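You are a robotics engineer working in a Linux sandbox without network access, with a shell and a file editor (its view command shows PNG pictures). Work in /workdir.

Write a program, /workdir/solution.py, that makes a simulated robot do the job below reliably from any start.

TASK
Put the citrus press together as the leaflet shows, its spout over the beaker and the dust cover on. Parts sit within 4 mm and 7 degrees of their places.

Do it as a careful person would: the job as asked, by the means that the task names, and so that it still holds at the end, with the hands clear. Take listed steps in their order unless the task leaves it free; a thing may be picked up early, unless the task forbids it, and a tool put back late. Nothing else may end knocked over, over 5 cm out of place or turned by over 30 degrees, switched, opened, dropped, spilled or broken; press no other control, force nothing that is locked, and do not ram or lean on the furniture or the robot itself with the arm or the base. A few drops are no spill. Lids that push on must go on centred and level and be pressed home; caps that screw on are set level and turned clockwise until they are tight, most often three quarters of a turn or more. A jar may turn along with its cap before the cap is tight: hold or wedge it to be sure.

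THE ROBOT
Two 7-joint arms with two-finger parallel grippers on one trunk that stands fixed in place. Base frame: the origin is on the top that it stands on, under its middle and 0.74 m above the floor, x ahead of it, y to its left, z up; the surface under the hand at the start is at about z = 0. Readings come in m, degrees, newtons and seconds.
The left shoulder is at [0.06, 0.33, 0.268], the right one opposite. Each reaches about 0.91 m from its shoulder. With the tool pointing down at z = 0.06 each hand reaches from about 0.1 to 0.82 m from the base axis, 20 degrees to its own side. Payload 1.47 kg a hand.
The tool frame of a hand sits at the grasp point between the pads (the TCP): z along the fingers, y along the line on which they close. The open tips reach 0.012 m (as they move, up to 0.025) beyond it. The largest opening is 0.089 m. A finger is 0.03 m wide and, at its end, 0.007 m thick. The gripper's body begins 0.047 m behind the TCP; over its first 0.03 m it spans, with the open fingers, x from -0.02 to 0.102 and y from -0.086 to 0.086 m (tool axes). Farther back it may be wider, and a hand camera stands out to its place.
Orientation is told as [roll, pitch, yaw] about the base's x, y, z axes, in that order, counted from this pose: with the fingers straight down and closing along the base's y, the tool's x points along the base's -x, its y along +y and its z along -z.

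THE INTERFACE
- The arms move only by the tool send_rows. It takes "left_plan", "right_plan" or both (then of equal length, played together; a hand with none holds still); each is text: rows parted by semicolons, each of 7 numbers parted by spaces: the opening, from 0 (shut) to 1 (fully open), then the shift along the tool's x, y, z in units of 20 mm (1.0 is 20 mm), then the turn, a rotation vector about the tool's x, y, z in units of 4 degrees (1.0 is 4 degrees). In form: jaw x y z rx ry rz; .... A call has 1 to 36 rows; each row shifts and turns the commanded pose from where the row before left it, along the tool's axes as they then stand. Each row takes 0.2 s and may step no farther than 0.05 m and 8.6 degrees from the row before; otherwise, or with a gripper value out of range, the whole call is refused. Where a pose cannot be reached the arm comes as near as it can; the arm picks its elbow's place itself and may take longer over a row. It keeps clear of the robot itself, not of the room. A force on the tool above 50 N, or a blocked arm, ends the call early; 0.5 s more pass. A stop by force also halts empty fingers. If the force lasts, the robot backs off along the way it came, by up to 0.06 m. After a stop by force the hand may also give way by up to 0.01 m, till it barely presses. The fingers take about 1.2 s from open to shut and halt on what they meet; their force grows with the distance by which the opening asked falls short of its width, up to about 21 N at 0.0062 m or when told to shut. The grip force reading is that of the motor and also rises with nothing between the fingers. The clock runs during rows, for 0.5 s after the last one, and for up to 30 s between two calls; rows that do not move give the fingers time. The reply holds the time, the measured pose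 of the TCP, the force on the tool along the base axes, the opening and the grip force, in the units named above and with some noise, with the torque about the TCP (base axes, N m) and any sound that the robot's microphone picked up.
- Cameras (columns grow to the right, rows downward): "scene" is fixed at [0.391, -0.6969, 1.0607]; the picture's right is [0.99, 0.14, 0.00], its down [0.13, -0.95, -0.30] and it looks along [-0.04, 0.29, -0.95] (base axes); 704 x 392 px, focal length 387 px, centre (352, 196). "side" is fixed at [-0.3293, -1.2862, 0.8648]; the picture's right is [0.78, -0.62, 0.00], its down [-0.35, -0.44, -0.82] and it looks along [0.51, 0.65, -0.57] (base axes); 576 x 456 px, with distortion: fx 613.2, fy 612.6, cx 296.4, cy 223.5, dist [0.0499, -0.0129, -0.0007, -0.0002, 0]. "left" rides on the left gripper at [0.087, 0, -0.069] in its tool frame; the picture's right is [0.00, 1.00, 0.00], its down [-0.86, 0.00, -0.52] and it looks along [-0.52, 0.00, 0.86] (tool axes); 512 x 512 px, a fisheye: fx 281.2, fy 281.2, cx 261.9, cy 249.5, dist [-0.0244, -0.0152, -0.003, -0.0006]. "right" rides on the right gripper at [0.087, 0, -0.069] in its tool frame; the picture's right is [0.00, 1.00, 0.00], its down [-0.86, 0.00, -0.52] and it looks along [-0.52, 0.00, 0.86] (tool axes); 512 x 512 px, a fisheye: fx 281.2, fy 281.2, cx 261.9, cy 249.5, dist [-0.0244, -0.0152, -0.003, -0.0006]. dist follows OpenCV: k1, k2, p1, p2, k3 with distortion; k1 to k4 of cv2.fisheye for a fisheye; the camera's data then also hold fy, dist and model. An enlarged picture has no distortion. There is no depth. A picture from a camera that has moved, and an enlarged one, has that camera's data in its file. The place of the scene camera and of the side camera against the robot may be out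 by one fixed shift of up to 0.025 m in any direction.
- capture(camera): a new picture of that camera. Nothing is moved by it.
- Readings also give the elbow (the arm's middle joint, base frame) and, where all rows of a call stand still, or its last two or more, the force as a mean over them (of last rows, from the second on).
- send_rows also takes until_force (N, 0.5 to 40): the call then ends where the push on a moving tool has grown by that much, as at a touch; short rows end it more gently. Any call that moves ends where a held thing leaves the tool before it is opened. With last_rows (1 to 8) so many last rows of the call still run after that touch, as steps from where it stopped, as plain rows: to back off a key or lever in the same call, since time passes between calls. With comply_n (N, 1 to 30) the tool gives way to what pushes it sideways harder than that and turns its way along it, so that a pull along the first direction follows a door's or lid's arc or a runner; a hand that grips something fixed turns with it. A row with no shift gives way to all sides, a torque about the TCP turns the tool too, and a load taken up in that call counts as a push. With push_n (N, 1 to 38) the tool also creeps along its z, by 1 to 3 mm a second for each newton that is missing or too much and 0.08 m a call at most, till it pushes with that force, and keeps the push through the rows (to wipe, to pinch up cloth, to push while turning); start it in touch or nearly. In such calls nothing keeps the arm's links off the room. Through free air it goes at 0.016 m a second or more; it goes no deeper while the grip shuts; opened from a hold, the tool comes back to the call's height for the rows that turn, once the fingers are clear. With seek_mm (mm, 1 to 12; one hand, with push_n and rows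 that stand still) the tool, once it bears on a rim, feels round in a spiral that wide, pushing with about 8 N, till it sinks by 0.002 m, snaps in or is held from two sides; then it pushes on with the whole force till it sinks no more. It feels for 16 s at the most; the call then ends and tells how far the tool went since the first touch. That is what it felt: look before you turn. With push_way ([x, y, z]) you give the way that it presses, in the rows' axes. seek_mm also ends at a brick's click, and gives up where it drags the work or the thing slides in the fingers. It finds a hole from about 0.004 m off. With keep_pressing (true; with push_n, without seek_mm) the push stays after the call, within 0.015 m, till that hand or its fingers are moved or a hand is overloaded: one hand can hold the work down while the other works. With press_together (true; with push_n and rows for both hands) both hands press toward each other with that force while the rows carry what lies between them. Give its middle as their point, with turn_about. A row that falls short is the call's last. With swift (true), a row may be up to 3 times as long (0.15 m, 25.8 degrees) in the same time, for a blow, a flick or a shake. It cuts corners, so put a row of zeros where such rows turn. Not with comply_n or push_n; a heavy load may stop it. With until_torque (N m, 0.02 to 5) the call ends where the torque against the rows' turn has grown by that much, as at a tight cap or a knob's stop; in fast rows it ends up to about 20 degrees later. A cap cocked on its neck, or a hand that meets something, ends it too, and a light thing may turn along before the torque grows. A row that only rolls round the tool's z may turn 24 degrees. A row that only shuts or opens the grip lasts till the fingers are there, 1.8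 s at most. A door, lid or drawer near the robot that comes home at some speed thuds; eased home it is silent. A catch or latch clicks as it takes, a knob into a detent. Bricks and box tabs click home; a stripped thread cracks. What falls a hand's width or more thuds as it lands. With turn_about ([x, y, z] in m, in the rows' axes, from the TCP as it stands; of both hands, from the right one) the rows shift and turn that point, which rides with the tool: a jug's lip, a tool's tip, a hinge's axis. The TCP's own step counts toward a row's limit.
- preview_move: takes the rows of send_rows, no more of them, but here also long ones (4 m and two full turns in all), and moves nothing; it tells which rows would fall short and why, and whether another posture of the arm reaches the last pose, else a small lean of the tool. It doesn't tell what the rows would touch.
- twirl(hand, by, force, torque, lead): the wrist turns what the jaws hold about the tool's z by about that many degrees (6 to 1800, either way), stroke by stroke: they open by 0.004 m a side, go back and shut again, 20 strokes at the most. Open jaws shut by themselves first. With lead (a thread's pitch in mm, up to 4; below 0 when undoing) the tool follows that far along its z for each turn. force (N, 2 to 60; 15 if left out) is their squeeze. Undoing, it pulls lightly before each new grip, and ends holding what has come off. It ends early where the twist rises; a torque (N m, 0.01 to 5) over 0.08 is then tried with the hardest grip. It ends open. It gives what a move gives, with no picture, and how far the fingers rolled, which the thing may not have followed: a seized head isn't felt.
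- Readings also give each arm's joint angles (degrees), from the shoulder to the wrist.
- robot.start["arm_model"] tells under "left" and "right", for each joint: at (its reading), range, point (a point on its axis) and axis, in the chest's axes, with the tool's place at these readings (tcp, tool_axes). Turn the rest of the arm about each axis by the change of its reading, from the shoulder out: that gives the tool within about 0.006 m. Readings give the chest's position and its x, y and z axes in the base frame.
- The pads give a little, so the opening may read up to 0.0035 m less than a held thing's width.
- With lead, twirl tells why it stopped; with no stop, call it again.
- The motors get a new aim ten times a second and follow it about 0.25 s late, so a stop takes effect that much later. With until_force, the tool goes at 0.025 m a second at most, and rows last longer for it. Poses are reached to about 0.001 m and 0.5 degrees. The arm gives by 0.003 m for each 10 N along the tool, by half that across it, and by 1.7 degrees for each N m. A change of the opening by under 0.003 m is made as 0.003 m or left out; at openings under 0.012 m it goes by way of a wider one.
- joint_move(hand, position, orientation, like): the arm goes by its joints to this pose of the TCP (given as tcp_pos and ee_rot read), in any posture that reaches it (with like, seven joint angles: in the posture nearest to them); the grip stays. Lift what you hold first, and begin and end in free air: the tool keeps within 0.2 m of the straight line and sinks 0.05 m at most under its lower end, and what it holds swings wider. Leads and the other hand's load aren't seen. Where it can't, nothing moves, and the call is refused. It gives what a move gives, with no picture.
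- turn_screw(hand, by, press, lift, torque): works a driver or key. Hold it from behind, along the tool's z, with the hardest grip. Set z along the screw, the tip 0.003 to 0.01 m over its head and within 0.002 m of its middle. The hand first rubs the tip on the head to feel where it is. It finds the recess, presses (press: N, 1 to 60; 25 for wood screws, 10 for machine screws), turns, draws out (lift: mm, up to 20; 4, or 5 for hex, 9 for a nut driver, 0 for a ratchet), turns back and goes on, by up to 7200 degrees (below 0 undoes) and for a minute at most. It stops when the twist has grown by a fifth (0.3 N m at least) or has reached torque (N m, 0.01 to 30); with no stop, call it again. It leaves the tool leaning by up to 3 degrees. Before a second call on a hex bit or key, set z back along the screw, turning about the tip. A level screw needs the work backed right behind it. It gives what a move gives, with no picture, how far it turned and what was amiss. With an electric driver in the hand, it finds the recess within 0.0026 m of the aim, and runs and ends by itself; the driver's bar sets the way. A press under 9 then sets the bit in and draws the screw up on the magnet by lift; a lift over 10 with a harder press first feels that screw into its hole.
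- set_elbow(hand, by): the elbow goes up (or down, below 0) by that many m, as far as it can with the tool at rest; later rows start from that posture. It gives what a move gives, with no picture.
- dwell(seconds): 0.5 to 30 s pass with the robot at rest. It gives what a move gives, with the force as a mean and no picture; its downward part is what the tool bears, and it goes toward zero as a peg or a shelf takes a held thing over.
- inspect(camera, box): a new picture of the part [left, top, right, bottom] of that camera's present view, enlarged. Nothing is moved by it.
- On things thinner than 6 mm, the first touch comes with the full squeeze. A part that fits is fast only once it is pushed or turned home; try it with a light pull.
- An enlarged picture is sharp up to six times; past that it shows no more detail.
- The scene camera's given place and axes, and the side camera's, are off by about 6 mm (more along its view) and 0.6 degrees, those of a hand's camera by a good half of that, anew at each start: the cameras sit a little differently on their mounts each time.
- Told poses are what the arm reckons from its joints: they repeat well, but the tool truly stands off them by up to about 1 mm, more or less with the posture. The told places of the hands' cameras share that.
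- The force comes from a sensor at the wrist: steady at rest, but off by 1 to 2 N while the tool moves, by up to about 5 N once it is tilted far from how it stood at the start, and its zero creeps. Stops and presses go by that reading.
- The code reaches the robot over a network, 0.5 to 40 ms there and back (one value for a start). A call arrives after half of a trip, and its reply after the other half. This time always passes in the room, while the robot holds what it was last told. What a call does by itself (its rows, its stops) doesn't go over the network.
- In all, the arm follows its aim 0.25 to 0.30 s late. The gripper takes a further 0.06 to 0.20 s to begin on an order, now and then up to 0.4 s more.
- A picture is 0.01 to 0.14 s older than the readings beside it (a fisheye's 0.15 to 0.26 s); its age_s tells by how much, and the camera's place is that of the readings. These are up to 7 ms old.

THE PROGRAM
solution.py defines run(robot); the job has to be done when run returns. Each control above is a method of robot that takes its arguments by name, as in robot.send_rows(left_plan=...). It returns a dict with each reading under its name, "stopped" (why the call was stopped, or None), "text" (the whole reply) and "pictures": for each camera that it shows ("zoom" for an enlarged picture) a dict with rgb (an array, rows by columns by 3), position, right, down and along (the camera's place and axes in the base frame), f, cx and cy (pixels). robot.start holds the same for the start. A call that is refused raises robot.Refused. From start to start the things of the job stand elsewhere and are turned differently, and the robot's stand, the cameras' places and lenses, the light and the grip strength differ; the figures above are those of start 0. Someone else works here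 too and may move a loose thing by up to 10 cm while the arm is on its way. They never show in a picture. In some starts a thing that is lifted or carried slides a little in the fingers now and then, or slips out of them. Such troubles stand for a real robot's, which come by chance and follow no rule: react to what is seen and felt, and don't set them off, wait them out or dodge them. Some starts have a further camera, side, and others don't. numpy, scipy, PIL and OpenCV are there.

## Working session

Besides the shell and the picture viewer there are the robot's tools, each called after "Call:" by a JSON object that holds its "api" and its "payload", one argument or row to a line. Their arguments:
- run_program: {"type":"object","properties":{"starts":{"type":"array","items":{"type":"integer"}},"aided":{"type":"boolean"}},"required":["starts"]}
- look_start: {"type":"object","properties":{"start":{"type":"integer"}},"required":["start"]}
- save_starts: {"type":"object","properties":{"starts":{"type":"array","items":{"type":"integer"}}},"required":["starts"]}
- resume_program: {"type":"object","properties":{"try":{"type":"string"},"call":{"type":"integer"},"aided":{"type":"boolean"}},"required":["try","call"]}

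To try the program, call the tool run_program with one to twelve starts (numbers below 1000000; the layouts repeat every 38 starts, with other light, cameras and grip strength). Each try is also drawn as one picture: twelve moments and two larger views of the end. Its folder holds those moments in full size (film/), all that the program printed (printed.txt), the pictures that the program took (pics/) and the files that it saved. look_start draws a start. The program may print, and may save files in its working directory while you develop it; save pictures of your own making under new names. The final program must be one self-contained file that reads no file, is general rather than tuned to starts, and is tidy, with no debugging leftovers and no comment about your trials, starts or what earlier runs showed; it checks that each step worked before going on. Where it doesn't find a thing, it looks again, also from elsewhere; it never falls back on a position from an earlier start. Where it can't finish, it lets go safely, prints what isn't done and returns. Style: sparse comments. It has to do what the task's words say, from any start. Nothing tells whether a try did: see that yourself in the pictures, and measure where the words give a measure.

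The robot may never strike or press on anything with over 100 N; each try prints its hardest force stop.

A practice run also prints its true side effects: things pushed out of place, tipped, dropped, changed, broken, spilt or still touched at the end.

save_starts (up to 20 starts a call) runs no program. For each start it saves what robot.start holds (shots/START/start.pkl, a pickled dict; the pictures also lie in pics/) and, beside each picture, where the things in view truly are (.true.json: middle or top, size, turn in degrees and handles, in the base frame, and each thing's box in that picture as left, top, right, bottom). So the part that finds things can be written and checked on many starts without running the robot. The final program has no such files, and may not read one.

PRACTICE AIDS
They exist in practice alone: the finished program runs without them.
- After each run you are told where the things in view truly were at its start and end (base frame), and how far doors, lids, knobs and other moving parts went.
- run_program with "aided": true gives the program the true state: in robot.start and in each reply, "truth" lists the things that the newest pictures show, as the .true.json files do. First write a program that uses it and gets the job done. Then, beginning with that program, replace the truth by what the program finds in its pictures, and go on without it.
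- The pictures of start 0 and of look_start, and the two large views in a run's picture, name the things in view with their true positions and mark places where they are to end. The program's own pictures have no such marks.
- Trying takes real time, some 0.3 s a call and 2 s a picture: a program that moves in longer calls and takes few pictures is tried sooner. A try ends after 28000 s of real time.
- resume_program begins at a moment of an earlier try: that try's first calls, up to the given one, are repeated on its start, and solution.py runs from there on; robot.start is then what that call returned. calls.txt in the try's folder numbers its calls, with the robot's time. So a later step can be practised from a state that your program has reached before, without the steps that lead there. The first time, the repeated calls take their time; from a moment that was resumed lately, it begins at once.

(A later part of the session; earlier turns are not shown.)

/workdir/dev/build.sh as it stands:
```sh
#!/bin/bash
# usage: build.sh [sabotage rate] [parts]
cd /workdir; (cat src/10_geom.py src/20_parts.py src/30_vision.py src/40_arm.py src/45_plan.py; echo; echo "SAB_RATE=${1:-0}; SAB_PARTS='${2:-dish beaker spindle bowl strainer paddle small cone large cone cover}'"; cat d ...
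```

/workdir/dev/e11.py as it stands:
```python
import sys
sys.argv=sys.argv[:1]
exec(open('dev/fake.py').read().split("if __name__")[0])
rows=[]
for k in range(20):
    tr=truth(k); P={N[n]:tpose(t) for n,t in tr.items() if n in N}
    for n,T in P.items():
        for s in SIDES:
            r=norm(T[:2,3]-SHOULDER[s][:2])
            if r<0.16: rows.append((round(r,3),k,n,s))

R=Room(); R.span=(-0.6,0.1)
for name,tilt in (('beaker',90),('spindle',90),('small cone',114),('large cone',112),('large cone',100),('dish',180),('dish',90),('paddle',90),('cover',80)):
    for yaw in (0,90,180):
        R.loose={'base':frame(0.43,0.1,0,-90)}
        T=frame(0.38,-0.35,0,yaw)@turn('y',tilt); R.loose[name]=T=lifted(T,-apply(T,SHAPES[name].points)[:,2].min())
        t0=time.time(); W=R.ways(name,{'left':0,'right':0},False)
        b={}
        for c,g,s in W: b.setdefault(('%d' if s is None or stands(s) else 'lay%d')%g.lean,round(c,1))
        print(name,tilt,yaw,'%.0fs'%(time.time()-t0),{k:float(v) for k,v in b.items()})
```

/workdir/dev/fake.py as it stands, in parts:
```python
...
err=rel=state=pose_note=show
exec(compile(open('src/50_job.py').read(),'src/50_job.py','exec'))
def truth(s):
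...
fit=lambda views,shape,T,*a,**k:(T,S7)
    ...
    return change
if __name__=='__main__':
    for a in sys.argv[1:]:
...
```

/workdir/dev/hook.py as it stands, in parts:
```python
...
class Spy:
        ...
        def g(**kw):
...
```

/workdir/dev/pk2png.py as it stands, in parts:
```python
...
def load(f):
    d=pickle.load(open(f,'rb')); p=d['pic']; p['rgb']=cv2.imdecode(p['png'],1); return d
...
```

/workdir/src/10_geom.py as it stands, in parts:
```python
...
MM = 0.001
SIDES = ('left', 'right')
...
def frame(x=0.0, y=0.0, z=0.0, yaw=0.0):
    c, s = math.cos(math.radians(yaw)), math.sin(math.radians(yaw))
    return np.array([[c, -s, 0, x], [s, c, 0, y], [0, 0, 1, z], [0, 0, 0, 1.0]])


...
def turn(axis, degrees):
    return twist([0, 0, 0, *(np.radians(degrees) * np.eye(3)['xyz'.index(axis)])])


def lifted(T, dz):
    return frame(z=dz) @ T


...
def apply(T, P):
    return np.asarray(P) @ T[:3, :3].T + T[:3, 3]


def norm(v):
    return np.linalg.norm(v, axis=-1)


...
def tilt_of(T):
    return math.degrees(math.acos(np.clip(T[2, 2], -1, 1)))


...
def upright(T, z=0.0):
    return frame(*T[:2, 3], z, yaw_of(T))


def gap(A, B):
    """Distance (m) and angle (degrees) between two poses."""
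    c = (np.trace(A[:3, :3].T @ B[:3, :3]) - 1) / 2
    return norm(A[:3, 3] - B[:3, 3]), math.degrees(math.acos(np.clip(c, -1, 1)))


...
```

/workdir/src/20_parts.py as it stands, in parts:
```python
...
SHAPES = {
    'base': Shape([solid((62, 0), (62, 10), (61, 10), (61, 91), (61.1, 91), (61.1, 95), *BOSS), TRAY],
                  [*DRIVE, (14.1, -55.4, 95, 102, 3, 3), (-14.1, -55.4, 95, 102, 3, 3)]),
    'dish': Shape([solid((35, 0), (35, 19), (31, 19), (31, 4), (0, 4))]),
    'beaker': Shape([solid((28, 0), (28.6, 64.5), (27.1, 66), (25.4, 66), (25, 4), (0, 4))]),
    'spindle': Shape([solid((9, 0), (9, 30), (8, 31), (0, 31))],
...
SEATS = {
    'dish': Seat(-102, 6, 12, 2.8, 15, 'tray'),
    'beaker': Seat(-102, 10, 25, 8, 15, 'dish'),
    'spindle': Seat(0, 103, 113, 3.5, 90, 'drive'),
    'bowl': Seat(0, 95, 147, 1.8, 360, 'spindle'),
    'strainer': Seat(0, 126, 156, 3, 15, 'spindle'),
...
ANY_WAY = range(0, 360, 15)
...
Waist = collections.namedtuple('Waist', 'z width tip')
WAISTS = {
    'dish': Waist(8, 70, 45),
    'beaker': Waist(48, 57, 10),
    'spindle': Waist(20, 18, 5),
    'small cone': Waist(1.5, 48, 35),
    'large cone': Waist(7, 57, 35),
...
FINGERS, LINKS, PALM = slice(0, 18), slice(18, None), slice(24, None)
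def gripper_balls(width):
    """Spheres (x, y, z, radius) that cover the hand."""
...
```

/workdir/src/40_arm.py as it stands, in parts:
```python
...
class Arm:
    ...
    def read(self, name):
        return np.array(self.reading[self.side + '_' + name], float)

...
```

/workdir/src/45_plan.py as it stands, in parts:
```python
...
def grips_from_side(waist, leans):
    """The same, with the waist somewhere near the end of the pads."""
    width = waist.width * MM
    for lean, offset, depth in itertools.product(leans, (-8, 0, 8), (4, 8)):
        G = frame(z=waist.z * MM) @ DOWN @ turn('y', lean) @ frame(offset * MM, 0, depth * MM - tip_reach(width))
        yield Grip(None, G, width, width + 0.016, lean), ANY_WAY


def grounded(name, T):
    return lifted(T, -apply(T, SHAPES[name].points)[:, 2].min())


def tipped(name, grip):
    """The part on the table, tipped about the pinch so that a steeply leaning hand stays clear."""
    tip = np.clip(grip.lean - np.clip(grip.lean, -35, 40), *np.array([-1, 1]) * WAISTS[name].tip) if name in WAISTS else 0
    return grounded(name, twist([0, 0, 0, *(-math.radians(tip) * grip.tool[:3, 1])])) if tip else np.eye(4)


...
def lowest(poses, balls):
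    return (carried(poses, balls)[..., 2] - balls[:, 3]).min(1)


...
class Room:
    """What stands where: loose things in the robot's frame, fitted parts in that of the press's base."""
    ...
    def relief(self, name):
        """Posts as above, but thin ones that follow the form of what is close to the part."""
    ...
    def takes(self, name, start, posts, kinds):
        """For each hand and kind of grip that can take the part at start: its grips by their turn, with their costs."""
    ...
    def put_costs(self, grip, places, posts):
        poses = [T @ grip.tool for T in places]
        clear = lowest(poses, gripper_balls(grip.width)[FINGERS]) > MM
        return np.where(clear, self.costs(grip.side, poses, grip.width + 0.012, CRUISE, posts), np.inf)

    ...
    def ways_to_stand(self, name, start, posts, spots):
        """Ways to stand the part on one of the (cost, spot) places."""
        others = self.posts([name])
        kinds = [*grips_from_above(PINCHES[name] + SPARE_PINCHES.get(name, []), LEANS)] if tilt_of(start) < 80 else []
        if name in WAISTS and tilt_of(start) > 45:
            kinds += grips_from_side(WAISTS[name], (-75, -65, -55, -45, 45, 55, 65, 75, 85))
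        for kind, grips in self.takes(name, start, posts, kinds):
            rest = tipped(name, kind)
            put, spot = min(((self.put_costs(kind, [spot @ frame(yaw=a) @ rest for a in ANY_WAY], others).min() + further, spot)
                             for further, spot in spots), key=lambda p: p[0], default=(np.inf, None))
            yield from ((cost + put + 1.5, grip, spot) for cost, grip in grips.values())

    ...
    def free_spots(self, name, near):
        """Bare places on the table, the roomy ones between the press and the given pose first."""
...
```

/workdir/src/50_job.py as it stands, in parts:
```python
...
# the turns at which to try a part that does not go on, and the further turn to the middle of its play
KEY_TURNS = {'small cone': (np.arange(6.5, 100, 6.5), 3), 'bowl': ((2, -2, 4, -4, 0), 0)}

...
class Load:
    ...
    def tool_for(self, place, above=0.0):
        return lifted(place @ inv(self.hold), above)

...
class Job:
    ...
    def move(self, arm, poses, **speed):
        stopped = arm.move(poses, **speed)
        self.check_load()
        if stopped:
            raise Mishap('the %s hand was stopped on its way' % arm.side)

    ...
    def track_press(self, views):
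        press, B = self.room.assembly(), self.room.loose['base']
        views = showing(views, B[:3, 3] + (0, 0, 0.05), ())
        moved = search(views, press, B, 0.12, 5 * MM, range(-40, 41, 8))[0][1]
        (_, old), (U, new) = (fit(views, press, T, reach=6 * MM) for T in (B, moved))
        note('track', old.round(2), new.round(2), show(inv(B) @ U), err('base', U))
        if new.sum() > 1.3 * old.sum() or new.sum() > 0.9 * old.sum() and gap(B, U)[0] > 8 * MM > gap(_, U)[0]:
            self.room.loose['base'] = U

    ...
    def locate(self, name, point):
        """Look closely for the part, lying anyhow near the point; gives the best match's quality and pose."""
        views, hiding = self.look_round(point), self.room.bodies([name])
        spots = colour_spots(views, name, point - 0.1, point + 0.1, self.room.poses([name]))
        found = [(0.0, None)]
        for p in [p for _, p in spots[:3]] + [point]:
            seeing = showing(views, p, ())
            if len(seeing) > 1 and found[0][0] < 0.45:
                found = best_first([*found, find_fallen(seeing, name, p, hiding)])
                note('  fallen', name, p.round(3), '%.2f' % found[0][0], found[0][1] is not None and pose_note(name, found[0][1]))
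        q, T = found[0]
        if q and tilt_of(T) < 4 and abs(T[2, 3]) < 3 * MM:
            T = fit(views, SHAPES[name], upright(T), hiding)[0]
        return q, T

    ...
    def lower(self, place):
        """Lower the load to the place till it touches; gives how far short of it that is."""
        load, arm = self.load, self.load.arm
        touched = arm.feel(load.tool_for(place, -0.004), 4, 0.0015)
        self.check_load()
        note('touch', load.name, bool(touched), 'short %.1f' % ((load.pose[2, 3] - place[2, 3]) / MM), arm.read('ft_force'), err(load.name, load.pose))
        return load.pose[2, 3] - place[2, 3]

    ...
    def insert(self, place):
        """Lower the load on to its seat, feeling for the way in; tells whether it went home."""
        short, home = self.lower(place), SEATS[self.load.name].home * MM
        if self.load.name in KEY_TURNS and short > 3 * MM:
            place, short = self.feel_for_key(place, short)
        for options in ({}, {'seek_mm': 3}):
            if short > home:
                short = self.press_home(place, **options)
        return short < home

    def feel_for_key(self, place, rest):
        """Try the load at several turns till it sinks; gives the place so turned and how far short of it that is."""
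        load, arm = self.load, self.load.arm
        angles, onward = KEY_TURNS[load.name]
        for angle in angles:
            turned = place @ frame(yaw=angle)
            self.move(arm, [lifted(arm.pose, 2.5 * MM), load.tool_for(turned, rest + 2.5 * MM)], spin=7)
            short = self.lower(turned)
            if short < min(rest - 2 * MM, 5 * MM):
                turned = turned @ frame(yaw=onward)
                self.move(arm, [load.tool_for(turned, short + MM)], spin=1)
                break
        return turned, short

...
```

```bash
cd /workdir; for r in runs/018* runs/019* runs/020* runs/021*; do echo == $r; grep -E "touch bowl|pushed bowl|SEATED bowl|load bowl" $r/log.txt | cut -c1-150; done | head -150
```

```text
== runs/018_start11
[198 348s] load bowl 0.67/0.66 width 28.7 (-0.7 0.8 -0.2|-0.0 0.0 -0.2) ERR[-0.4 0.4 0.3 y-0.5]
[200 358s] touch bowl True short 5.2 [-0.3 -0.5 -0.1] ERR[-0.1 1.5 0.2 y-0.5]
[202 361s] touch bowl True short -0.1 [-0.5 -0.5  0. ] ERR[0.1 1.0 -0.1 y-0.4]
[206 366s] SEATED bowl 0.69/0.65/0.71 (-0.3 0.2 0.0|0.0 0.0 1.8) (-0.1 -0.1 0.2|-0.1 0.2 -0.0) ERR[0.1 1.4 0.0 y-0.6] REL[-0.7 -0.0 95.0 y2 t0]
== runs/018_start13
[136 212s] load bowl 0.72/0.75 width 28.7 (0.0 -0.1 0.4|0.0 -0.0 -0.0) ERR[0.1 0.0 0.6 y-0.6]
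[139 224s] touch bowl True short -0.1 [-0.2 -0.2  0.2] ERR[0.3 -1.1 -0.1 y0.3]
[142 227s] SEATED bowl 0.74/0.64/0.74 (0.4 -0.4 0.0|0.0 0.0 -0.3) (-0.0 0.1 0.0|-0.0 0.0 0.0) ERR[0.4 -1.0 0.0 y0.3] REL[1.0 0.0 95.0 y-1 t0]
== runs/019_start39
[226 418s] load bowl 0.62/0.68 width 27.9 (-0.5 -0.3 0.3|-0.0 0.0 0.1) ERR[-0.2 0.7 0.6 y-0.1]
[229 429s] touch bowl True short 0.0 [-0.9  0.4  0.3] ERR[1.2 0.6 0.0 y-0.2]
[232 432s] SEATED bowl 0.62/0.49/0.63 (0.4 0.6 0.0|0.0 0.0 -0.1) (0.2 0.0 0.7|0.0 -0.0 0.1) ERR[1.0 1.0 0.0 y-0.1] REL[0.8 0.2 95.0 y0 t0]
== runs/019_start40
[158 270s] load bowl 0.60/0.70 width 28.1 (0.1 -1.3 -0.0|0.0 0.0 0.1) ERR[1.4 0.7 0.9 y-0.0]
[161 298s] touch bowl True short 0.5 [-0.5  0.5  0.4] ERR[1.1 0.7 0.5 y-0.0]
[164 301s] SEATED bowl 0.61/0.47/0.61 (-0.4 0.2 0.0|0.0 0.0 0.0) (0.1 -0.1 0.3|-0.0 -0.2 0.1) ERR[1.1 0.7 0.0 y-0.1] REL[-1.3 0.1 95.0 y0 t0]
== runs/019_start41
[196 329s] load bowl 0.68/0.73 width 27.9 (-0.8 -1.2 -0.1|-0.0 0.0 -0.2) ERR[-0.6 1.5 -0.2 y-0.9]
[199 340s] touch bowl True short -0.3 [-0.8  0.   0.2] ERR[-0.6 1.3 -0.3 y0.1]
[202 344s] SEATED bowl 0.67/0.51/0.67 (0.4 0.5 0.0|0.0 0.0 -0.3) (0.1 -0.1 0.2|-0.2 -0.0 0.1) ERR[-0.6 1.3 0.0 y0.0] REL[0.4 0.2 95.0 y-1 t0]
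== runs/019_start43
[204 340s] load bowl 0.68/0.75 width 28.1 (0.4 0.5 0.2|-0.0 -0.0 0.2) ERR[-0.1 -0.3 0.6 y-0.7]
[207 350s] touch bowl True short -0.2 [-0.1 -0.2  0.7] ERR[0.1 -0.9 -0.2 y-0.9]
[210 354s] SEATED bowl 0.78/0.85/0.78 (-0.0 0.3 0.0|0.0 0.0 0.4) (-0.1 -0.0 -0.1|-0.3 0.1 -0.0) ERR[-0.3 -0.7 0.0 y-0.4] REL[-0.3 -0.8 95.0 y0 t0]
== runs/019_start45
[134 219s] load bowl 0.67/0.70 width 26.8 (0.2 0.2 -4.3|-0.0 0.0 6.7) ERR[-1.0 0.9 1.9 y-0.2 tilt1]
[136 229s] touch bowl True short 5.8 [ 0.4 -0.1  0.2] ERR[-0.8 1.2 0.8 y0.1 tilt1]
[138 232s] touch bowl True short 6.1 [0.3 0.2 0.5] ERR[-0.1 1.2 2.1 y0.1 tilt1]
[140 234s] touch bowl True short 5.4 [-0.3  0.1 -0.1] ERR[-0.5 0.8 1.4 y-0.4 tilt1]
[142 237s] touch bowl True short 5.6 [0.6 0.2 0.2] ERR[-0.9 1.3 1.6 y-0.2 tilt1]
[144 240s] touch bowl True short 5.9 [ 0.   0.1 -0.2] ERR[-1.2 1.7 0.9 y0.4 tilt1]
[146 244s] touch bowl True short 0.7 [-0.2 -0.2  0.4] ERR[-0.1 0.7 1.7 y0.0 tilt1]
[150 249s] SEATED bowl 0.68/0.57/0.68 (-0.1 -0.3 0.0|0.0 0.0 -0.0) (-0.0 0.1 0.6|0.2 0.0 -0.1) ERR[-0.1 1.0 0.0 y0.1] REL[-0.7 0.2 95.0 y0 t0]
== runs/019_start46
[132 223s] load bowl 0.58/0.63 width 27.9 (0.2 -0.2 -0.2|-0.0 -0.0 0.2) ERR[1.0 0.4 0.8 y0.2]
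[134 233s] touch bowl True short 5.5 [-0.4 -0.8 -0.1] ERR[0.7 -0.6 0.5 y-0.0]
[136 235s] touch bowl True short 5.8 [-0.4 -0.4  0.1] ERR[0.7 -0.2 0.8 y-0.0]
[138 238s] touch bowl True short 5.4 [-0.4 -0.4  0.1] ERR[0.2 -0.5 0.4 y-0.1]
[140 241s] touch bowl True short 5.4 [-0.5 -0.6  0. ] ERR[0.8 -0.7 1.4 y-0.4 tilt1]
[142 244s] touch bowl True short 5.5 [-0.5 -0.9 -0.1] ERR[0.1 -0.8 1.5 y-0.9 tilt1]
[144 248s] touch bowl True short 0.8 [-0.4 -0.3 -1.6] ERR[0.9 -0.5 0.8 y-1.2]
[148 252s] SEATED bowl 0.55/0.63/0.67 (0.3 -0.4 0.0|0.0 0.0 1.4) (0.2 -0.1 0.6|-0.1 -0.3 0.0) ERR[0.6 -0.2 0.0 y0.3] REL[0.6 -0.9 95.0 y1 t0]
== runs/019_start47
[151 244s] load bowl 0.72/0.78 width 28.1 (1.5 0.6 0.1|-0.0 0.0 -0.1) ERR[-0.3 -0.2 0.2 y-0.4]
[154 255s] touch bowl True short -0.0 [-0.4  0.7  0.4] ERR[-0.9 -0.6 -0.0 y0.1]
[157 258s] SEATED bowl 0.70/0.57/0.71 (-0.1 0.3 0.0|0.0 0.0 -0.1) (0.0 -0.0 -0.0|-0.0 0.0 -0.0) ERR[-0.3 -0.2 0.0 y0.3] REL[-0.3 0.0 95.0 y-1 t0]
== runs/019_start48
[179 301s] NOT SEATED bowl (-105.1 275.6 -95.0|0.0 0.0 -12.9) REL[-104.6 275.5 0.0 y-13 t0]
[196 352s] load bowl 0.57/0.68 width 26.8 (-0.7 1.2 0.1|1.1 -0.1 7.2) ERR[-0.9 -0.0 2.2 y-0.4 tilt1]
[219 407s] load bowl 0.67/0.68 width 28.8 (0.8 -1.4 -0.2|0.0 0.0 -0.1) ERR[-1.2 -0.6 -0.2 y-0.3]
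[222 418s] touch bowl True short -0.1 [ 0.7 -0.5  0.2] ERR[-0.6 -0.9 -0.1 y-0.3]
[225 422s] SEATED bowl 0.65/0.55/0.66 (0.5 0.2 0.0|0.0 0.0 0.2) (0.0 0.0 0.2|-0.2 0.1 0.1) ERR[-0.8 -0.5 0.0 y-0.0] REL[-0.6 0.0 95.0 y0 t0]
== runs/020_start38
[253 462s] load bowl 0.66/0.68 width 27.9 (1.1 -0.1 0.1|0.0 -0.0 -0.2) ERR[0.1 -0.6 1.2 y-0.3]
[256 473s] touch bowl True short 0.2 [-0.2 -0.7  0.2] ERR[-0.0 -0.2 0.2 y-0.3]
[259 476s] SEATED bowl 0.61/0.53/0.63 (0.0 -0.3 0.0|0.0 0.0 -0.2) (-0.5 -0.1 1.0|-0.2 0.5 -0.1) ERR[-0.2 -0.1 0.0 y-0.3] REL[-0.7 0.4 95.0 y0 t0]
== runs/020_start42
[157 261s] load bowl 0.65/0.70 width 28.1 (0.8 -0.1 0.4|-0.0 -0.0 0.0) ERR[-0.5 -0.4 0.8 y-0.2]
[160 272s] touch bowl True short -0.1 [0.3 0.  0.2] ERR[-1.1 0.3 -0.1 y-0.2]
[163 276s] SEATED bowl 0.63/0.53/0.63 (1.0 -0.3 0.0|0.0 0.0 -0.1) (0.2 -0.0 0.6|-0.1 -0.1 0.1) ERR[-0.9 -0.2 0.0 y-0.2] REL[0.4 -1.0 95.0 y0 t0]
== runs/020_start50
[153 248s] load bowl 0.67/0.71 width 28.0 (0.0 -0.7 0.1|0.0 -0.0 0.0) ERR[-1.2 -1.3 0.2 y0.2]
[156 258s] touch bowl True short -0.1 [-0.5  0.3  0.6] ERR[-0.4 -1.1 -0.1 y0.1]
[159 262s] SEATED bowl 0.67/0.57/0.66 (0.4 -0.3 0.0|0.0 0.0 0.2) (-0.2 -0.1 0.5|-0.2 0.2 -0.1) ERR[-1.1 -0.8 0.0 y0.3] REL[-0.6 0.0 95.0 y0 t0]
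== runs/020_start52
[155 257s] load bowl 0.68/0.71 width 28.0 (-0.6 -0.2 -0.5|-0.0 -0.0 -0.0) ERR[-0.6 -0.1 -0.1 y-0.2]
[157 267s] touch bowl True short 5.2 [-0.8 -1.   0.4] ERR[-1.1 -1.0 0.2 y-0.1]
[159 270s] touch bowl True short 4.9 [-0.4 -0.4 -0.8] ERR[-0.9 -0.8 0.9 y-0.5 tilt1]
[161 273s] touch bowl True short 6.1 [-1.1 -0.7  0.5] ERR[-0.1 -0.2 2.1 y-1.0 tilt1]
[163 276s] touch bowl True short 4.5 [-0.7 -0.9  0.5] ERR[-1.2 -0.2 1.5 y-1.5 tilt1]
[165 279s] touch bowl True short 4.5 [-1.5  0.1 -0.1] ERR[-0.5 0.2 0.5 y-6.2]
[167 282s] touch bowl True short 4.4 [-1.1 -0.6  0.3] ERR[-1.0 -0.1 1.4 y-6.3 tilt1]
[168 283s] pushed bowl {} short 4.1 [-2.7 -0.9  6. ] ERR[-0.9 0.6 1.1 y-6.4 tilt1] 
[170 296s] pushed bowl {'seek_mm': 3} short 2.3 [ 0.1 -0.2  0.8] ERR[-1.4 -0.0 3.3 y-7.2 tilt3] 
[175 304s] load bowl 0.62/0.71 width 26.8 (-1.2 -0.6 0.9|-2.1 2.9 7.7) ERR[-1.5 1.9 4.1 y0.4 tilt3]
[178 317s] touch bowl True short -0.3 [-0.9 -0.7  0.4] ERR[-1.2 0.4 -0.3 y0.4]
[181 321s] SEATED bowl 0.62/0.57/0.62 (0.1 0.5 0.0|0.0 0.0 -0.6) (-0.3 -0.0 0.4|0.0 0.3 0.0) ERR[-0.9 0.3 0.0 y0.0] REL[0.3 1.1 95.0 y-1 t0]
== runs/020_start53
[155 261s] load bowl 0.67/0.72 width 28.0 (-0.4 1.7 0.6|0.0 0.0 -0.2) ERR[0.5 -0.4 0.6 y-0.1]
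[158 272s] touch bowl True short 0.6 [-0.4 -0.3  0.5] ERR[0.7 0.8 0.6 y1.4]
[161 275s] SEATED bowl 0.62/0.49/0.64 (0.0 0.7 0.0|0.0 0.0 -1.1) (0.0 0.0 0.5|0.0 0.2 0.1) ERR[0.9 0.9 0.0 y0.3] REL[-0.4 1.1 95.0 y-1 t0]
== runs/020_start55
[198 338s] load bowl 0.72/0.78 width 27.9 (0.4 0.0 0.1|-0.0 0.0 -0.1) ERR[-0.3 1.4 0.1 y0.1]
[200 347s] touch bowl True short 5.3 [ 0.2 -0.2  0.5] ERR[-0.8 1.1 0.3 y0.2]
[202 350s] touch bowl True short 5.3 [ 0.3 -0.1  0.3] ERR[-0.4 1.2 1.3 y0.4]
[204 353s] touch bowl True short 4.1 [ 0.  -0.1 -0.9] ERR[-1.2 -0.3 5.1 y6.5 tilt3]
[206 356s] touch bowl True short 4.0 [0.1 0.  0.5] ERR[-1.4 0.3 5.0 y7.0 tilt3]
[208 359s] touch bowl True short 3.9 [-0.3  0.  -0.7] ERR[-0.8 0.4 4.9 y6.6 tilt3]
[210 362s] touch bowl True short 5.6 [ 0.  -0.2 -1.4] ERR[-1.7 -0.2 3.6 y6.5 tilt3]
[211 363s] pushed bowl {} short 3.5 [-1.4  2.4  5.9] ERR[-1.2 -0.2 4.5 y6.6 tilt3] 
[213 381s] pushed bowl {'seek_mm': 3} short 2.1 [-1.3 -1.   4.7] ERR[-0.7 0.4 4.1 y6.3 tilt4] 
[218 389s] load bowl 0.67/0.78 width 26.7 (0.1 -0.1 1.2|-2.1 -2.2 -7.1) ERR[-1.6 0.3 4.6 y-0.5 tilt3]
[220 403s] touch bowl True short 5.1 [-0.8  0.3  0.1] ERR[-0.5 1.1 1.1 y0.2]
[222 406s] touch bowl True short 5.5 [ 0.1 -0.4  0.1] ERR[-0.2 0.8 0.5 y0.1]
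[224 409s] touch bowl True short 0.2 [ 0.  -0.4  0.7] ERR[-0.6 0.8 0.2 y-0.4]
[228 414s] SEATED bowl 0.71/0.58/0.72 (0.4 0.1 0.0|0.0 0.0 -1.9) (0.0 -0.0 0.1|0.0 0.0 -0.0) ERR[-0.3 1.6 0.0 y0.5] REL[1.5 -0.0 95.0 y-2 t0]
== runs/020_start56
[265 497s] load bowl 0.66/0.73 width 27.9 (-0.7 0.6 0.7|0.0 -0.0 -0.1) ERR[0.3 -0.1 0.8 y-0.0]
[268 508s] touch bowl True short 0.6 [-1.   0.1  0.3] ERR[0.0 0.1 0.6 y0.5]
[271 512s] SEATED bowl 0.61/0.49/0.62 (0.4 0.1 0.0|0.0 0.0 -0.0) (0.1 -0.1 0.1|-0.2 -0.1 0.1) ERR[-0.3 -0.1 0.0 y0.2] REL[0.2 1.0 95.0 y0 t0]
== runs/020_start57
[151 250s] load bowl 0.62/0.69 width 28.8 (-0.0 1.3 -0.3|-0.0 0.0 -0.0) ERR[0.1 0.8 0.2 y0.4]
[154 261s] touch bowl True short -0.4 [0.3 0.2 0.4] ERR[0.4 0.5 -0.4 y-0.0]
[157 264s] SEATED bowl 0.62/0.50/0.62 (0.1 0.0 0.0|0.0 0.0 0.4) (0.1 -0.1 -0.1|-0.3 -0.1 0.1) ERR[0.4 0.1 0.0 y-0.1] REL[0.4 -0.0 95.0 y1 t0]
== runs/021_start77
[209 359s] load bowl 0.67/0.74 width 28.0 (-0.2 0.4 -0.1|-0.0 0.0 -0.1) ERR[0.8 -0.2 0.7 y0.2]
[212 370s] touch bowl True short -0.3 [-0.1  0.7 -0.5] ERR[-0.4 -0.4 -0.3 y1.3]
[215 373s] SEATED bowl 0.66/0.52/0.66 (0.2 0.7 0.0|0.0 0.0 -1.0) (0.1 -0.1 -0.1|-0.1 -0.2 -0.0) ERR[0.5 -0.2 0.0 y0.3] REL[0.0 1.1 95.0 y-1 t0]
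== runs/021_start79
[457 857s] NOT SEATED bowl (-164.3 28.0 -95.0|0.0 0.0 83.2) REL[-164.7 29.7 0.0 y83 t0]
[477 908s] load bowl 0.61/0.68 width 28.8 (0.7 0.2 -0.0|0.0 -0.0 0.1) ERR[0.2 0.6 -0.1 y-0.0]
[479 918s] touch bowl True short 5.4 [-0.1  0.2  0.4] ERR[-0.2 1.7 0.4 y-0.1]
[481 921s] touch bowl True short 2.5 [-0.1  0.1  1.1] ERR[-0.8 1.4 4.5 y-0.4 tilt3]
[483 923s] pushed bowl {} short 2.4 [0.4 3.7 7.5] ERR[-0.7 1.3 4.4 y0.3 tilt3] 
[485 941s] pushed bowl {'seek_mm': 3} short 1.2 [-3.   1.1  7.5] ERR[-0.7 1.8 3.2 y3.0 tilt3] 
[489 946s] SEATED bowl 0.27/0.37/0.65 (-1.8 1.4 0.0|0.0 0.0 3.4) (2.0 -1.3 2.7|-3.1 -0.8 0.7) ERR[0.1 1.4 1.0 y-0.8 tilt3] REL[-0.4 1.3 94.0 y4 t3]
[523 1004s] NOT SEATED bowl (-0.4 0.9 2.6|-3.1 -0.7 3.8) REL[-0.4 1.3 94.0 y4 t3]
[545 1064s] load bowl 0.61/0.64 width 28.8 (0.3 0.1 -0.4|-0.0 0.0 0.0) ERR[-0.1 0.2 0.1 y0.0]
[548 1075s] touch bowl True short -0.2 [-0.7  0.6  0.2] ERR[-0.7 0.6 -0.2 y0.0]
[551 1078s] SEATED bowl 0.63/0.53/0.64 (0.3 0.1 0.0|0.0 0.0 0.3) (0.1 -0.0 -0.0|-0.1 -0.2 -0.0) ERR[-0.9 0.6 0.0 y0.2] REL[0.2 1.4 95.0 y1 t0]
== runs/021_start81
== runs/021_start83
[423 847s] load bowl 0.69/0.70 width 28.1 (0.2 -0.7 0.2|-0.0 -0.0 -0.1) ERR[-0.6 -0.1 0.4 y0.3]
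[426 858s] touch bowl True short -0.1 [ 0.3 -0.7 -0.2] ERR[0.3 -0.1 -0.1 y-0.6]
[429 862s] SEATED bowl 0.65/0.56/0.67 (-0.5 -0.5 0.0|0.0 0.0 0.4) (-0.1 -0.0 0.3|0.0 0.2 -0.0) ERR[-0.4 0.1 0.0 y-0.3] REL[-1.0 0.2 95.0 y1 t0]
```

```bash
cd /workdir; python3 - <<'E'
import re
def sub(f,a,b):
    s=open(f).read(); assert s.count(a)==1,(f,a,s.count(a)); open(f,'w').write(s.replace(a,b))
J='src/50_job.py'
sub(J,"""        if q and tilt_of(T) < 4 and abs(T[2, 3]) < 3 * MM:
            T = fit(views, SHAPES[name], upright(T), hiding)[0]
""","""        if q and tilt_of(T) < 4 and T[2, 3] < 3 * MM:
            T = fit(views, SHAPES[name], upright(T), hiding)[0]
        elif q and apply(T, SHAPES[name].points)[:, 2].min() < 2.5 * MM:
            T = grounded(name, T)
""")
sub(J,"'bowl': ((2, -2, 4, -4, 0), 0)}","'bowl': ((1.2, -1.2, 2.4, -2.4, 0), 0)}")
sub(J,"self.move(arm, [lifted(arm.pose, 2.5 * MM), load.tool_for(turned, rest + 2.5 * MM)], spin=7)","self.move(arm, [lifted(arm.pose, 3.5 * MM), load.tool_for(turned, rest + 3.5 * MM)], spin=7)")
sub(J,"""        short, home = self.lower(place), SEATS[self.load.name].home * MM
        if self.load.name in KEY_TURNS and short > 3 * MM:
            place, short = self.feel_for_key(place, short)
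        for options in ({}, {'seek_mm': 3}):
            if short > home:
""","""        name = self.load.name
        short, home = self.lower(place), SEATS[name].home * MM
        if name in KEY_TURNS and short > 3 * MM:
            place, short = self.feel_for_key(place, short)
        on_lugs = name == 'bowl' and short < 7 * MM
        for options in ({}, {'seek_mm': 3}):
            if short > home and not on_lugs:
""")
sub(J,"""        (_, old), (U, new) = (fit(views, press, T, reach=6 * MM) for T in (B, moved))
""","""        (kept, old), (U, new) = (fit(views, press, T, reach=6 * MM) for T in (B, moved))
""")
sub(J,"gap(_, U)[0]","gap(kept, U)[0]")
sub('src/20_parts.py',"'dish': Waist(8, 70, 45)","'dish': Waist(8, 70, 68)")
sub('src/45_plan.py',"(-75, -65, -55, -45, 45, 55, 65, 75, 85))","(-122, -118, -75, -65, -55, -45, 45, 55, 65, 75, 85, 135, 138))")
E
dev/build.sh; timeout 500 python3 dev/e11.py
```

```text
1967 solution.py
beaker 90 0 1s {'65': 3.7, '55': 3.8, '75': 3.8, '45': 4.1}
beaker 90 90 3s {'65': 3.8, '-45': 3.8, '55': 3.9, '75': 3.9, '-55': 3.9, '-65': 4.1, '45': 4.2}
beaker 90 180 1s {'75': 6.0, '-65': 7.0, '-55': 7.1, '65': 7.7, '-45': 7.8}
spindle 90 0 0s {'55': 3.9, '45': 9.8}
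spindle 90 90 1s {'55': 4.0, '-45': 4.4, '45': 9.9}
spindle 90 180 4s {'lay-90': 6.2, 'lay-66': 7.2, 'lay-114': 7.2, 'lay90': 9.5}
small cone 114 0 1s {'85': 4.3, '75': 4.4}
small cone 114 90 2s {'85': 4.4, '-65': 4.4, '75': 4.5, '-75': 4.8, '-55': 5.2}
small cone 114 180 1s {'85': 6.1, '-75': 7.3}
large cone 112 0 1s {'85': 4.1, '75': 4.2, '65': 4.8}
large cone 112 90 2s {'85': 4.2, '-65': 4.3, '75': 4.3, '-75': 4.4, '-55': 4.4, '65': 4.9, '-45': 5.8}
large cone 112 180 1s {'85': 5.8, '-65': 6.6, '-75': 6.6, '75': 6.9, '-55': 7.8, '65': 8.0}
large cone 100 0 1s {'85': 3.8, '75': 3.8, '65': 3.9, '55': 4.6, '-75': 8.0}
large cone 100 90 3s {'75': 3.9, '85': 3.9, '-65': 4.0, '65': 4.0, '-55': 4.0, '-75': 4.2, '-45': 4.2, '55': 4.7}
large cone 100 180 2s {'-75': 5.1, '-65': 5.5, '75': 5.6, '85': 5.7, '65': 6.7, '-55': 6.8, '55': 7.6}
dish 180 0 5s {}
dish 180 90 5s {}
dish 180 180 5s {}
dish 90 0 3s {'85': 4.6, '75': 4.6, '65': 4.7, '55': 4.8, '45': 5.6, '-75': 8.3, '-118': 8.4, '-65': 8.7, '135': 9.3, '138': 10.2, '-122': 11.3}
dish 90 90 4s {'85': 4.7, '75': 4.7, '65': 4.7, '-75': 4.8, '-55': 4.8, '55': 4.9, '-65': 4.9, '-45': 5.0, '45': 5.7, '-118': 6.6, '135': 7.2, '138': 7.7, '-122': 8.8}
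dish 90 180 3s {'-75': 5.0, '-65': 5.7, '-55': 6.4, '75': 6.4, '65': 6.5, '-118': 6.5, '85': 6.7, '55': 7.5, '-45': 8.6, '-122': 8.7}
paddle 90 0 0s {}
paddle 90 90 0s {}
paddle 90 180 0s {}
cover 80 0 1s {'55': 3.1, '75': 3.1, '65': 3.1, '45': 3.1, '85': 3.3, '-75': 7.1}
cover 80 90 3s {'45': 3.2, '55': 3.2, '75': 3.2, '65': 3.2, '-65': 3.2, '-55': 3.2, '-45': 3.2, '-75': 3.4, '85': 3.4}
cover 80 180 1s {'-75': 3.8, '-65': 4.5, '85': 5.8, '-55': 6.8, '75': 7.7}
```

```bash
cd /workdir; cat > dev/e12.py <<'E'
import sys
sys.argv=sys.argv[:1]
exec(open('dev/fake.py').read().split("if __name__")[0])
R=Room(); R.span=(-0.6,0.1); name='dish'
R.loose={'base':frame(0.43,0.1,0,-90)}
T=frame(0.38,-0.35,0,0)@turn('y',180); R.loose[name]=T=lifted(T,-apply(T,SHAPES[name].points)[:,2].min())
posts=R.relief(name); others=R.posts([name])
spots=R.free_spots(name,T)[:6]
for lean in (-150,-140,-130,-122,-118,-112,112,118,125,130,135,138,145,150):
    o=[]
    for kind,yaws in grips_from_side(WAISTS[name],[lean]):
        balls=gripper_balls(kind.width)
        palm=(norm(apply(kind.tool, balls[PALM, None, :3]) - SHAPES[name].points) < balls[PALM, 3:]).any()
        lo=lowest([T@kind.tool],balls[FINGERS])[0]; ll=lowest([T@kind.tool],gripper_balls(kind.opening)[LINKS])[0]
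        tk=list(R.takes(name,T,posts,[(kind,yaws)]))
        c=min([min(v[0] for v in g.values()) for _,g in tk],default=np.inf)
        rest=tipped(name,kind)
        pl=lowest([rest@kind.tool],balls[FINGERS])[0]; pll=lowest([rest@kind.tool],balls[LINKS])[0]
        p=min(R.put_costs(kind._replace(side=s),[sp@frame(yaw=a)@rest for a in ANY_WAY],others).min() for s in SIDES for sp in spots[:2])
        o.append('%s f%.0f l%.0f c%.1f|f%.0f l%.0f p%.1f'%('P' if palm else '',lo*1e3,ll*1e3,c,pl*1e3,pll*1e3,p))
    print(lean,o)
E
python3 dev/e12.py
```

```text
-150 [' f-2 l26 cinf|f28 l-51 pinf', ' f-6 l22 cinf|f27 l-52 pinf', ' f2 l30 c4.3|f20 l-59 pinf', ' f-2 l26 cinf|f20 l-60 pinf', ' f6 l34 c4.2|f12 l-67 pinf', ' f2 l30 c4.3|f12 l-68 pinf']
-140 [' f-5 l21 cinf|f29 l-33 pinf', ' f-8 l17 cinf|f27 l-34 pinf', ' f-0 l26 cinf|f21 l-41 pinf', ' f-3 l23 cinf|f20 l-42 pinf', ' f5 l31 c4.3|f13 l-48 pinf', ' f2 l28 c4.3|f12 l-50 pinf']
-130 [' f-8 l14 cinf|f29 l-13 pinf', ' f-10 l12 cinf|f27 l-15 pinf', ' f-1 l20 cinf|f22 l-20 pinf', ' f-4 l18 cinf|f20 l-22 pinf', ' f5 l26 c4.3|f15 l-28 pinf', ' f2 l24 c4.3|f13 l-29 pinf']
-122 [' f-9 l-2 cinf|f29 l3 p2.9', ' f-11 l-4 cinf|f27 l1 p5.6', ' f-2 l5 cinf|f23 l-4 pinf', ' f-4 l3 cinf|f20 l-6 pinf', ' f4 l12 c4.9|f16 l-10 pinf', ' f2 l10 c5.1|f14 l-12 pinf']
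-118 [' f-10 l-10 cinf|f29 l11 p0.8', ' f-12 l-12 cinf|f27 l9 p1.1', ' f-3 l-3 cinf|f23 l5 p1.5', ' f-5 l-5 cinf|f20 l3 p3.3', ' f4 l4 c5.8|f17 l-1 pinf', ' f2 l2 c7.6|f14 l-4 pinf']
-112 [' f-11 l-22 cinf|f29 l24 p0.2', ' f-12 l-23 cinf|f26 l21 p0.3', ' f-3 l-14 cinf|f24 l18 p0.4', ' f-5 l-16 cinf|f21 l15 p0.5', ' f4 l-7 cinf|f18 l13 p0.7', ' f3 l-9 cinf|f15 l10 p1.0']
112 [' f4 l-50 cinf|f18 l39 p0.1', ' f3 l-51 cinf|f15 l36 p0.1', ' f-3 l-57 cinf|f24 l44 p0.1', ' f-5 l-59 cinf|f21 l41 p0.1', ' f-11 l-65 cinf|f29 l50 p0.0', ' f-12 l-66 cinf|f26 l47 p0.1']
118 [' f4 l-38 cinf|f17 l35 p0.1', ' f2 l-40 cinf|f14 l33 p0.1', ' f-3 l-45 cinf|f23 l42 p0.1', ' f-5 l-47 cinf|f20 l39 p0.1', ' f-10 l-52 cinf|f29 l48 p0.1', ' f-12 l-54 cinf|f27 l45 p0.1']
125 [' f5 l-24 cinf|f15 l25 p0.2', ' f2 l-26 cinf|f13 l22 p0.2', ' f-2 l-30 cinf|f22 l31 p0.1', ' f-4 l-32 cinf|f20 l29 p0.2', ' f-9 l-37 cinf|f29 l38 p0.1', ' f-11 l-39 cinf|f27 l36 p0.1']
130 [' f5 l-13 cinf|f15 l15 p0.6', ' f2 l-16 cinf|f13 l13 p0.7', ' f-1 l-19 cinf|f22 l22 p0.2', ' f-4 l-22 cinf|f20 l20 p0.3', ' f-8 l-25 cinf|f29 l29 p0.2', ' f-10 l-28 cinf|f27 l27 p0.2']
135 [' f5 l-3 cinf|f14 l5 p1.6', ' f2 l-6 cinf|f12 l3 p2.8', ' f-1 l-8 cinf|f21 l12 p0.8', ' f-4 l-11 cinf|f20 l10 p0.9', ' f-6 l-14 cinf|f29 l19 p0.3', ' f-9 l-17 cinf|f27 l18 p0.4']
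138 [' f5 l3 c6.5|f14 l-1 pinf', ' f2 l0 c9.9|f12 l-3 pinf', ' f-0 l-2 cinf|f21 l6 p1.4', ' f-3 l-5 cinf|f20 l5 p1.6', ' f-6 l-7 cinf|f29 l14 p0.7', ' f-9 l-10 cinf|f27 l12 p0.8']
145 [' f5 l18 c4.5|f13 l-15 pinf', ' f2 l14 c4.7|f12 l-16 pinf', ' f1 l13 cinf|f21 l-7 pinf', ' f-3 l10 cinf|f20 l-8 pinf', ' f-4 l9 cinf|f29 l0 pinf', ' f-7 l5 cinf|f28 l-1 pinf']
150 [' f6 l28 c4.3|f12 l-25 pinf', ' f2 l24 c4.3|f12 l-25 pinf', ' f2 l24 c4.3|f20 l-17 pinf', ' f-2 l20 cinf|f20 l-17 pinf', ' f-2 l20 cinf|f28 l-9 pinf', ' f-6 l16 cinf|f27 l-10 pinf']
```

```bash
cd /workdir; sed -i "s/'dish': Waist(8, 70, 68)/'dish': Waist(8, 70, 73)/" src/20_parts.py; sed -i "s/(-122, -118, -75, -65, -55, -45, 45, 55, 65, 75, 85, 135, 138)/(-120, -75, -65, -55, -45, 45, 55, 65, 75, 85, 140)/" src/45_plan.py; dev/build.sh; timeout 500 python3 dev/e11.py | grep dish; grep -n -i "dish" runs/021_start81/log.txt | head -20 | cut -c1-200
```

```text
1967 solution.py
dish 180 0 4s {'-120': 9.0, '140': 9.2, 'lay180': 13.3, 'lay-180': 13.3, 'lay156': 13.3, 'lay-156': 13.4, 'lay-204': 14.3, 'lay204': 14.3}
dish 180 90 4s {'-120': 9.0, '140': 9.2, 'lay180': 13.3, 'lay-180': 13.3, 'lay156': 13.3, 'lay-156': 13.4, 'lay-204': 14.3, 'lay204': 14.3}
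dish 180 180 4s {'-120': 9.0, '140': 9.2, 'lay180': 13.3, 'lay-180': 13.3, 'lay156': 13.3, 'lay-156': 13.4, 'lay-204': 14.3, 'lay204': 14.3}
dish 90 0 2s {'85': 4.6, '75': 4.6, '65': 4.7, '55': 4.8, '45': 5.6, '-120': 8.1, '-75': 8.3, '-65': 8.7, '140': 10.2}
dish 90 90 4s {'85': 4.7, '75': 4.7, '65': 4.7, '-75': 4.8, '-55': 4.8, '55': 4.9, '-65': 4.9, '-45': 5.0, '45': 5.7, '-120': 6.2, '140': 7.5}
dish 90 180 3s {'-75': 5.0, '-65': 5.7, '-120': 6.1, '-55': 6.4, '75': 6.4, '65': 6.5, '85': 6.7, '55': 7.5, '-45': 8.6}
2:[24 33s] found dish [(0.47, 0.17, 0.08), (0.1, 0.44, 0.52)] ERR[-0.3 2.5 0.0]
11:[24 33s] WAY dish 0.7 right 0 8 False
18:[48 90s] look dish 0.72/1.00 (0.7 -2.2 0.0|0.0 0.0 -0.0) ERR[0.3 0.3 0.0]
19:[50 92s] look dish 0.70/1.00 (0.2 -0.2 0.0|0.0 0.0 -0.1) ERR[0.5 0.1 0.0]
20:[53 96s] closed on dish width 7.3 off (-0.2 -0.1 -0.4|0.3 0.4 0.1) [-0.2 -0.4 -0.4]
22:[57 99s] NOTE SABOTAGE dish 4 24
23:[58 103s] MISHAP the dish slipped out of the fingers TRUE [0.169, 0.078, 0.119] z[0.11, 0.129] tilt 0 yaw 178.0
33:[82 132s] spots dish [(0.29, 0.13, 0.16, 0.01), (0.08, 0.26, -0.06, 0.21), (0.05, 0.42, 0.54, 0.04), (0.04, 0.16, 0.27, 0.12)] [0.28 0.04 0.01]
34:[95 170s]   fallen dish [0.13 0.16 0.01] 0.67 at [134. 155.   9.] z-2.6..20.1 tilt 177 TRUE [0.169, 0.078, 0.119] z[0.11, 0.129] tilt 0 yaw 178.0
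35:[95 170s] LOCATED dish 0.67 at [134. 155.   9.] z-2.6..20.1 tilt 177 TRUE [0.169, 0.078, 0.119] z[0.11, 0.129] tilt 0 yaw 178.0
36:[95 170s] NOT SEATED dish (132.4 247.1 12.3|154.4 86.9 -1.8) REL[50.0 155.2 110.0 y56 t0]
38:[95 170s] MISHAP no hand can take the dish TRUE [0.169, 0.078, 0.119] z[0.11, 0.129] tilt 0 yaw 178.0
48:[118 204s] spots dish [(0.56, 0.13, 0.16, 0.01), (0.08, 0.16, 0.27, 0.12), (0.06, 0.19, 0.36, 0.21), (0.06, 0.42, 0.54, 0.04)] [0.13 0.16 0.01]
49:[131 245s]   fallen dish [0.13 0.16 0.01] 0.62 at [134. 155.   8.] z-2.6..18.5 tilt 178 TRUE [0.169, 0.078, 0.119] z[0.11, 0.129] tilt 0 yaw 178.0
50:[131 245s] LOCATED dish 0.62 at [134. 155.   8.] z-2.6..18.5 tilt 178 TRUE [0.169, 0.078, 0.119] z[0.11, 0.129] tilt 0 yaw 178.0
51:[131 245s] NOT SEATED dish (133.0 247.1 11.4|156.6 88.0 -2.7) REL[50.0 155.2 110.0 y56 t0]
53:[131 245s] MISHAP no hand can take the dish TRUE [0.169, 0.078, 0.119] z[0.11, 0.129] tilt 0 yaw 178.0
72:[174 322s] spots dish [(0.61, 0.13, 0.16, 0.01), (0.07, 0.42, 0.53, 0.04), (0.03, 0.23, -0.01, 0.17), (0.03, 0.3, 0.46, 0.24)] [0.13 0.16 0.01]
73:[185 367s]   fallen dish [0.13 0.16 0.01] 0.62 at [134. 156.   8.] z-2.7..18.4 tilt 178 TRUE [0.169, 0.078, 0.119] z[0.11, 0.129] tilt 0 yaw 178.0
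74:[185 367s] LOCATED dish 0.62 at [134. 156.   8.] z-2.7..18.4 tilt 178 TRUE [0.169, 0.078, 0.119] z[0.11, 0.129] tilt 0 yaw 178.0
```

```bash
cd /workdir; sed -n 52,64p runs/021_start81/calls.txt | cut -c1-160; ls runs/021_start81 | head -30
```

```text
52 94.5 s send_rows
53 96.0 s send_rows
54 96.0 s inspect
55 97.7 s send_rows
56 99.2 s send_rows
57 99.2 s preview_move
58 102.7 s send_rows
59 103.8 s send_rows
60 105.7 s send_rows
61 105.7 s preview_move
62 108.7 s send_rows
63 110.5 s joint_move
64 112.4 s send_rows
calls.txt
film
film.png
log.txt
pics
printed.txt
solution.py
v0007.pkl
v0010.pkl
v0013.pkl
v0018.pkl
v0021.pkl
v0024.pkl
v0029.pkl
v0032.pkl
v0035.pkl
v0038.pkl
v0041.pkl
v0048.pkl
v0050.pkl
v0054.pkl
v0065.pkl
v0068.pkl
v0071.pkl
v0076.pkl
v0079.pkl
v0082.pkl
v0089.pkl
v0092.pkl
v0095.pkl
```

Call:
{"api": "resume_program", "payload": {
  "try": "021_start81",
  "call": 62,
  "aided": true
}}

```text
start 81: the program crashed; ended at 109 s after 0 calls; force stops 0; side effects: none; picture: runs/022_start81/film.png
truly, at the start (base frame, m): citrus press base middle [0.361, 0.139, 0.057], turned 122.0 degrees; drip dish middle [0.169, 0.078, 0.01], turned 178.0 degrees; juice beaker middle [0.303, -0.099, 0.033], turned 169.0 degrees; drive spindle middle [0.208, 0.313, 0.027], turned 98.0 degrees; spouted juice bowl middle [0.5, 0.361, 0.023], turned 78.0 degrees; pulp strainer middle [0.295, 0.357, 0.015], turned -92.0 degrees; pulp paddle middle [0.355, -0.315, 0.006], turned 179.0 degrees; small reamer cone middle [0.197, -0.026, 0.019], turned -58.0 degrees; large reamer cone middle [0.254, -0.218, 0.024], turned -19.0 degrees; dust cover middle [0.435, -0.099, 0.043], turned -64.0 degrees; leaflet middle [0.634, -0.17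, 0.133], turned -90.0 degrees
truly, at the end (base frame, m): 
truly, parts that move: brown mailer front wall turns from 90 (shut) to 0 (open) degrees: 0 at the start, 0 to 0 on the way, 0 at the end; brown mailer right outer wall turns from 90 (shut) to 0 (open) degrees: -0 at the start, -0 to -0 on the way, -0 at the end; brown mailer left back ear turns from 90 (shut) to 0 (open) degrees: 0 at the start, 0 to 0 on the way, 0 at the end; brown mailer left lid wing turns from 90 (shut) to 0 (open) degrees: 0 at the start, 0 to 0 on the way, 0 at the end; brown mailer left outer wall turns from 90 (shut) to 0 (open) degrees: -0 at the start, -0 to -0 on the way, -0 at the end; brown mailer left wall top turns from 90 (shut) to 0 (open) degrees: 0 at the start, 0 to 0 on the way, 0 at the end; brown mailer left inner wall turns from 90 (shut) to 0 (open) degrees: 0 at the start, 0 to 0 on the way, 0 at the end
Traceback (most recent call last):
  File "solution.py", line 1956, in run
    job = Job(robot)
  File "solution.py", line 1451, in __init__
    self.arms = {side: Arm(robot, side) for side in SIDES}
                       ~~~^^^^^^^^^^^^^
  File "solution.py", line 960, in __init__
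    self.lens = robot.start['pictures'][side]
                ~~~~~~~~~~~~~~~~~~~~~~~^^^^^^
KeyError: 'left'
```

```bash
cd /workdir; sed -i "s/self.lens = robot.start\['pictures'\]\[side\]/self.lens = robot.capture(camera=side)['pictures'][side]/" src/40_arm.py; dev/build.sh; grep -n "self.lens" solution.py
```

```text
1967 solution.py
960:        self.lens = robot.capture(camera=side)['pictures'][side]
961:        self.camera = inv(self.pose) @ View(self.lens).told
1042:        eye = View(self.lens)
```

Call:
{"api": "resume_program", "payload": {
  "try": "021_start81",
  "call": 62,
  "aided": true
}}

```text
start 81: the program ran to its end; ended at 896 s after 485 calls; force stops 0; side effects: none; picture: runs/023_start81/film.png
truly, at the start (base frame, m): citrus press base middle [0.361, 0.139, 0.057], turned 122.0 degrees; drip dish middle [0.169, 0.078, 0.01], turned 178.0 degrees; juice beaker middle [0.303, -0.099, 0.033], turned 169.0 degrees; drive spindle middle [0.208, 0.313, 0.027], turned 98.0 degrees; spouted juice bowl middle [0.5, 0.361, 0.023], turned 78.0 degrees; pulp strainer middle [0.295, 0.357, 0.015], turned -92.0 degrees; pulp paddle middle [0.355, -0.315, 0.006], turned 179.0 degrees; small reamer cone middle [0.197, -0.026, 0.019], turned -58.0 degrees; large reamer cone middle [0.254, -0.218, 0.024], turned -19.0 degrees; dust cover middle [0.435, -0.099, 0.043], turned -64.0 degrees; leaflet middle [0.634, -0.17, 0.133], turned -90.0 degrees
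truly, at the end (base frame, m): citrus press base middle [0.361, 0.139, 0.057], turned 122.0 degrees; drip dish middle [0.414, 0.172, 0.016], turned -12.0 degrees; juice beaker middle [0.414, 0.172, 0.043], turned -145.0 degrees; drive spindle middle [0.327, 0.118, 0.129], turned 32.0 degrees; spouted juice bowl middle [0.344, 0.128, 0.118], turned 121.0 degrees; pulp strainer middle [0.328, 0.119, 0.141], turned -74.0 degrees; pulp paddle middle [0.327, 0.118, 0.14], turned -58.0 degrees; small reamer cone middle [0.327, 0.119, 0.165], turned -58.0 degrees; large reamer cone middle [0.328, 0.12, 0.173], turned 27.0 degrees; dust cover middle [0.328, 0.118, 0.183], turned -33.0 degrees
truly, parts that move: brown mailer left back ear turns from 90 (shut) to 0 (open) degrees: 0 at the start, 0 to 0 on the way, 0 at the end; brown mailer left lid wing turns from 90 (shut) to 0 (open) degrees: 0 at the start, 0 to 0 on the way, 0 at the end; brown mailer left outer wall turns from 90 (shut) to 0 (open) degrees: -0 at the start, -0 to -0 on the way, -0 at the end; brown mailer left inner wall turns from 90 (shut) to 0 (open) degrees: 0 at the start, 0 to 0 on the way, 0 at the end; brown mailer back wall turns from 90 (shut) to 0 (open) degrees: -0 at the start, -0 to -0 on the way, -0 at the end; brown mailer left wall top turns from 90 (shut) to 0 (open) degrees: 0 at the start, 0 to 0 on the way, 0 at the end; brown mailer right front ear turns from 90 (shut) to 0 (open) degrees: -0 at the start, -0 to -0 on the way, -0 at the end; brown mailer front wall turns from 90 (shut) to 0 (open) degrees: 0 at the start, 0 to 0 on the way, 0 at the end
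```

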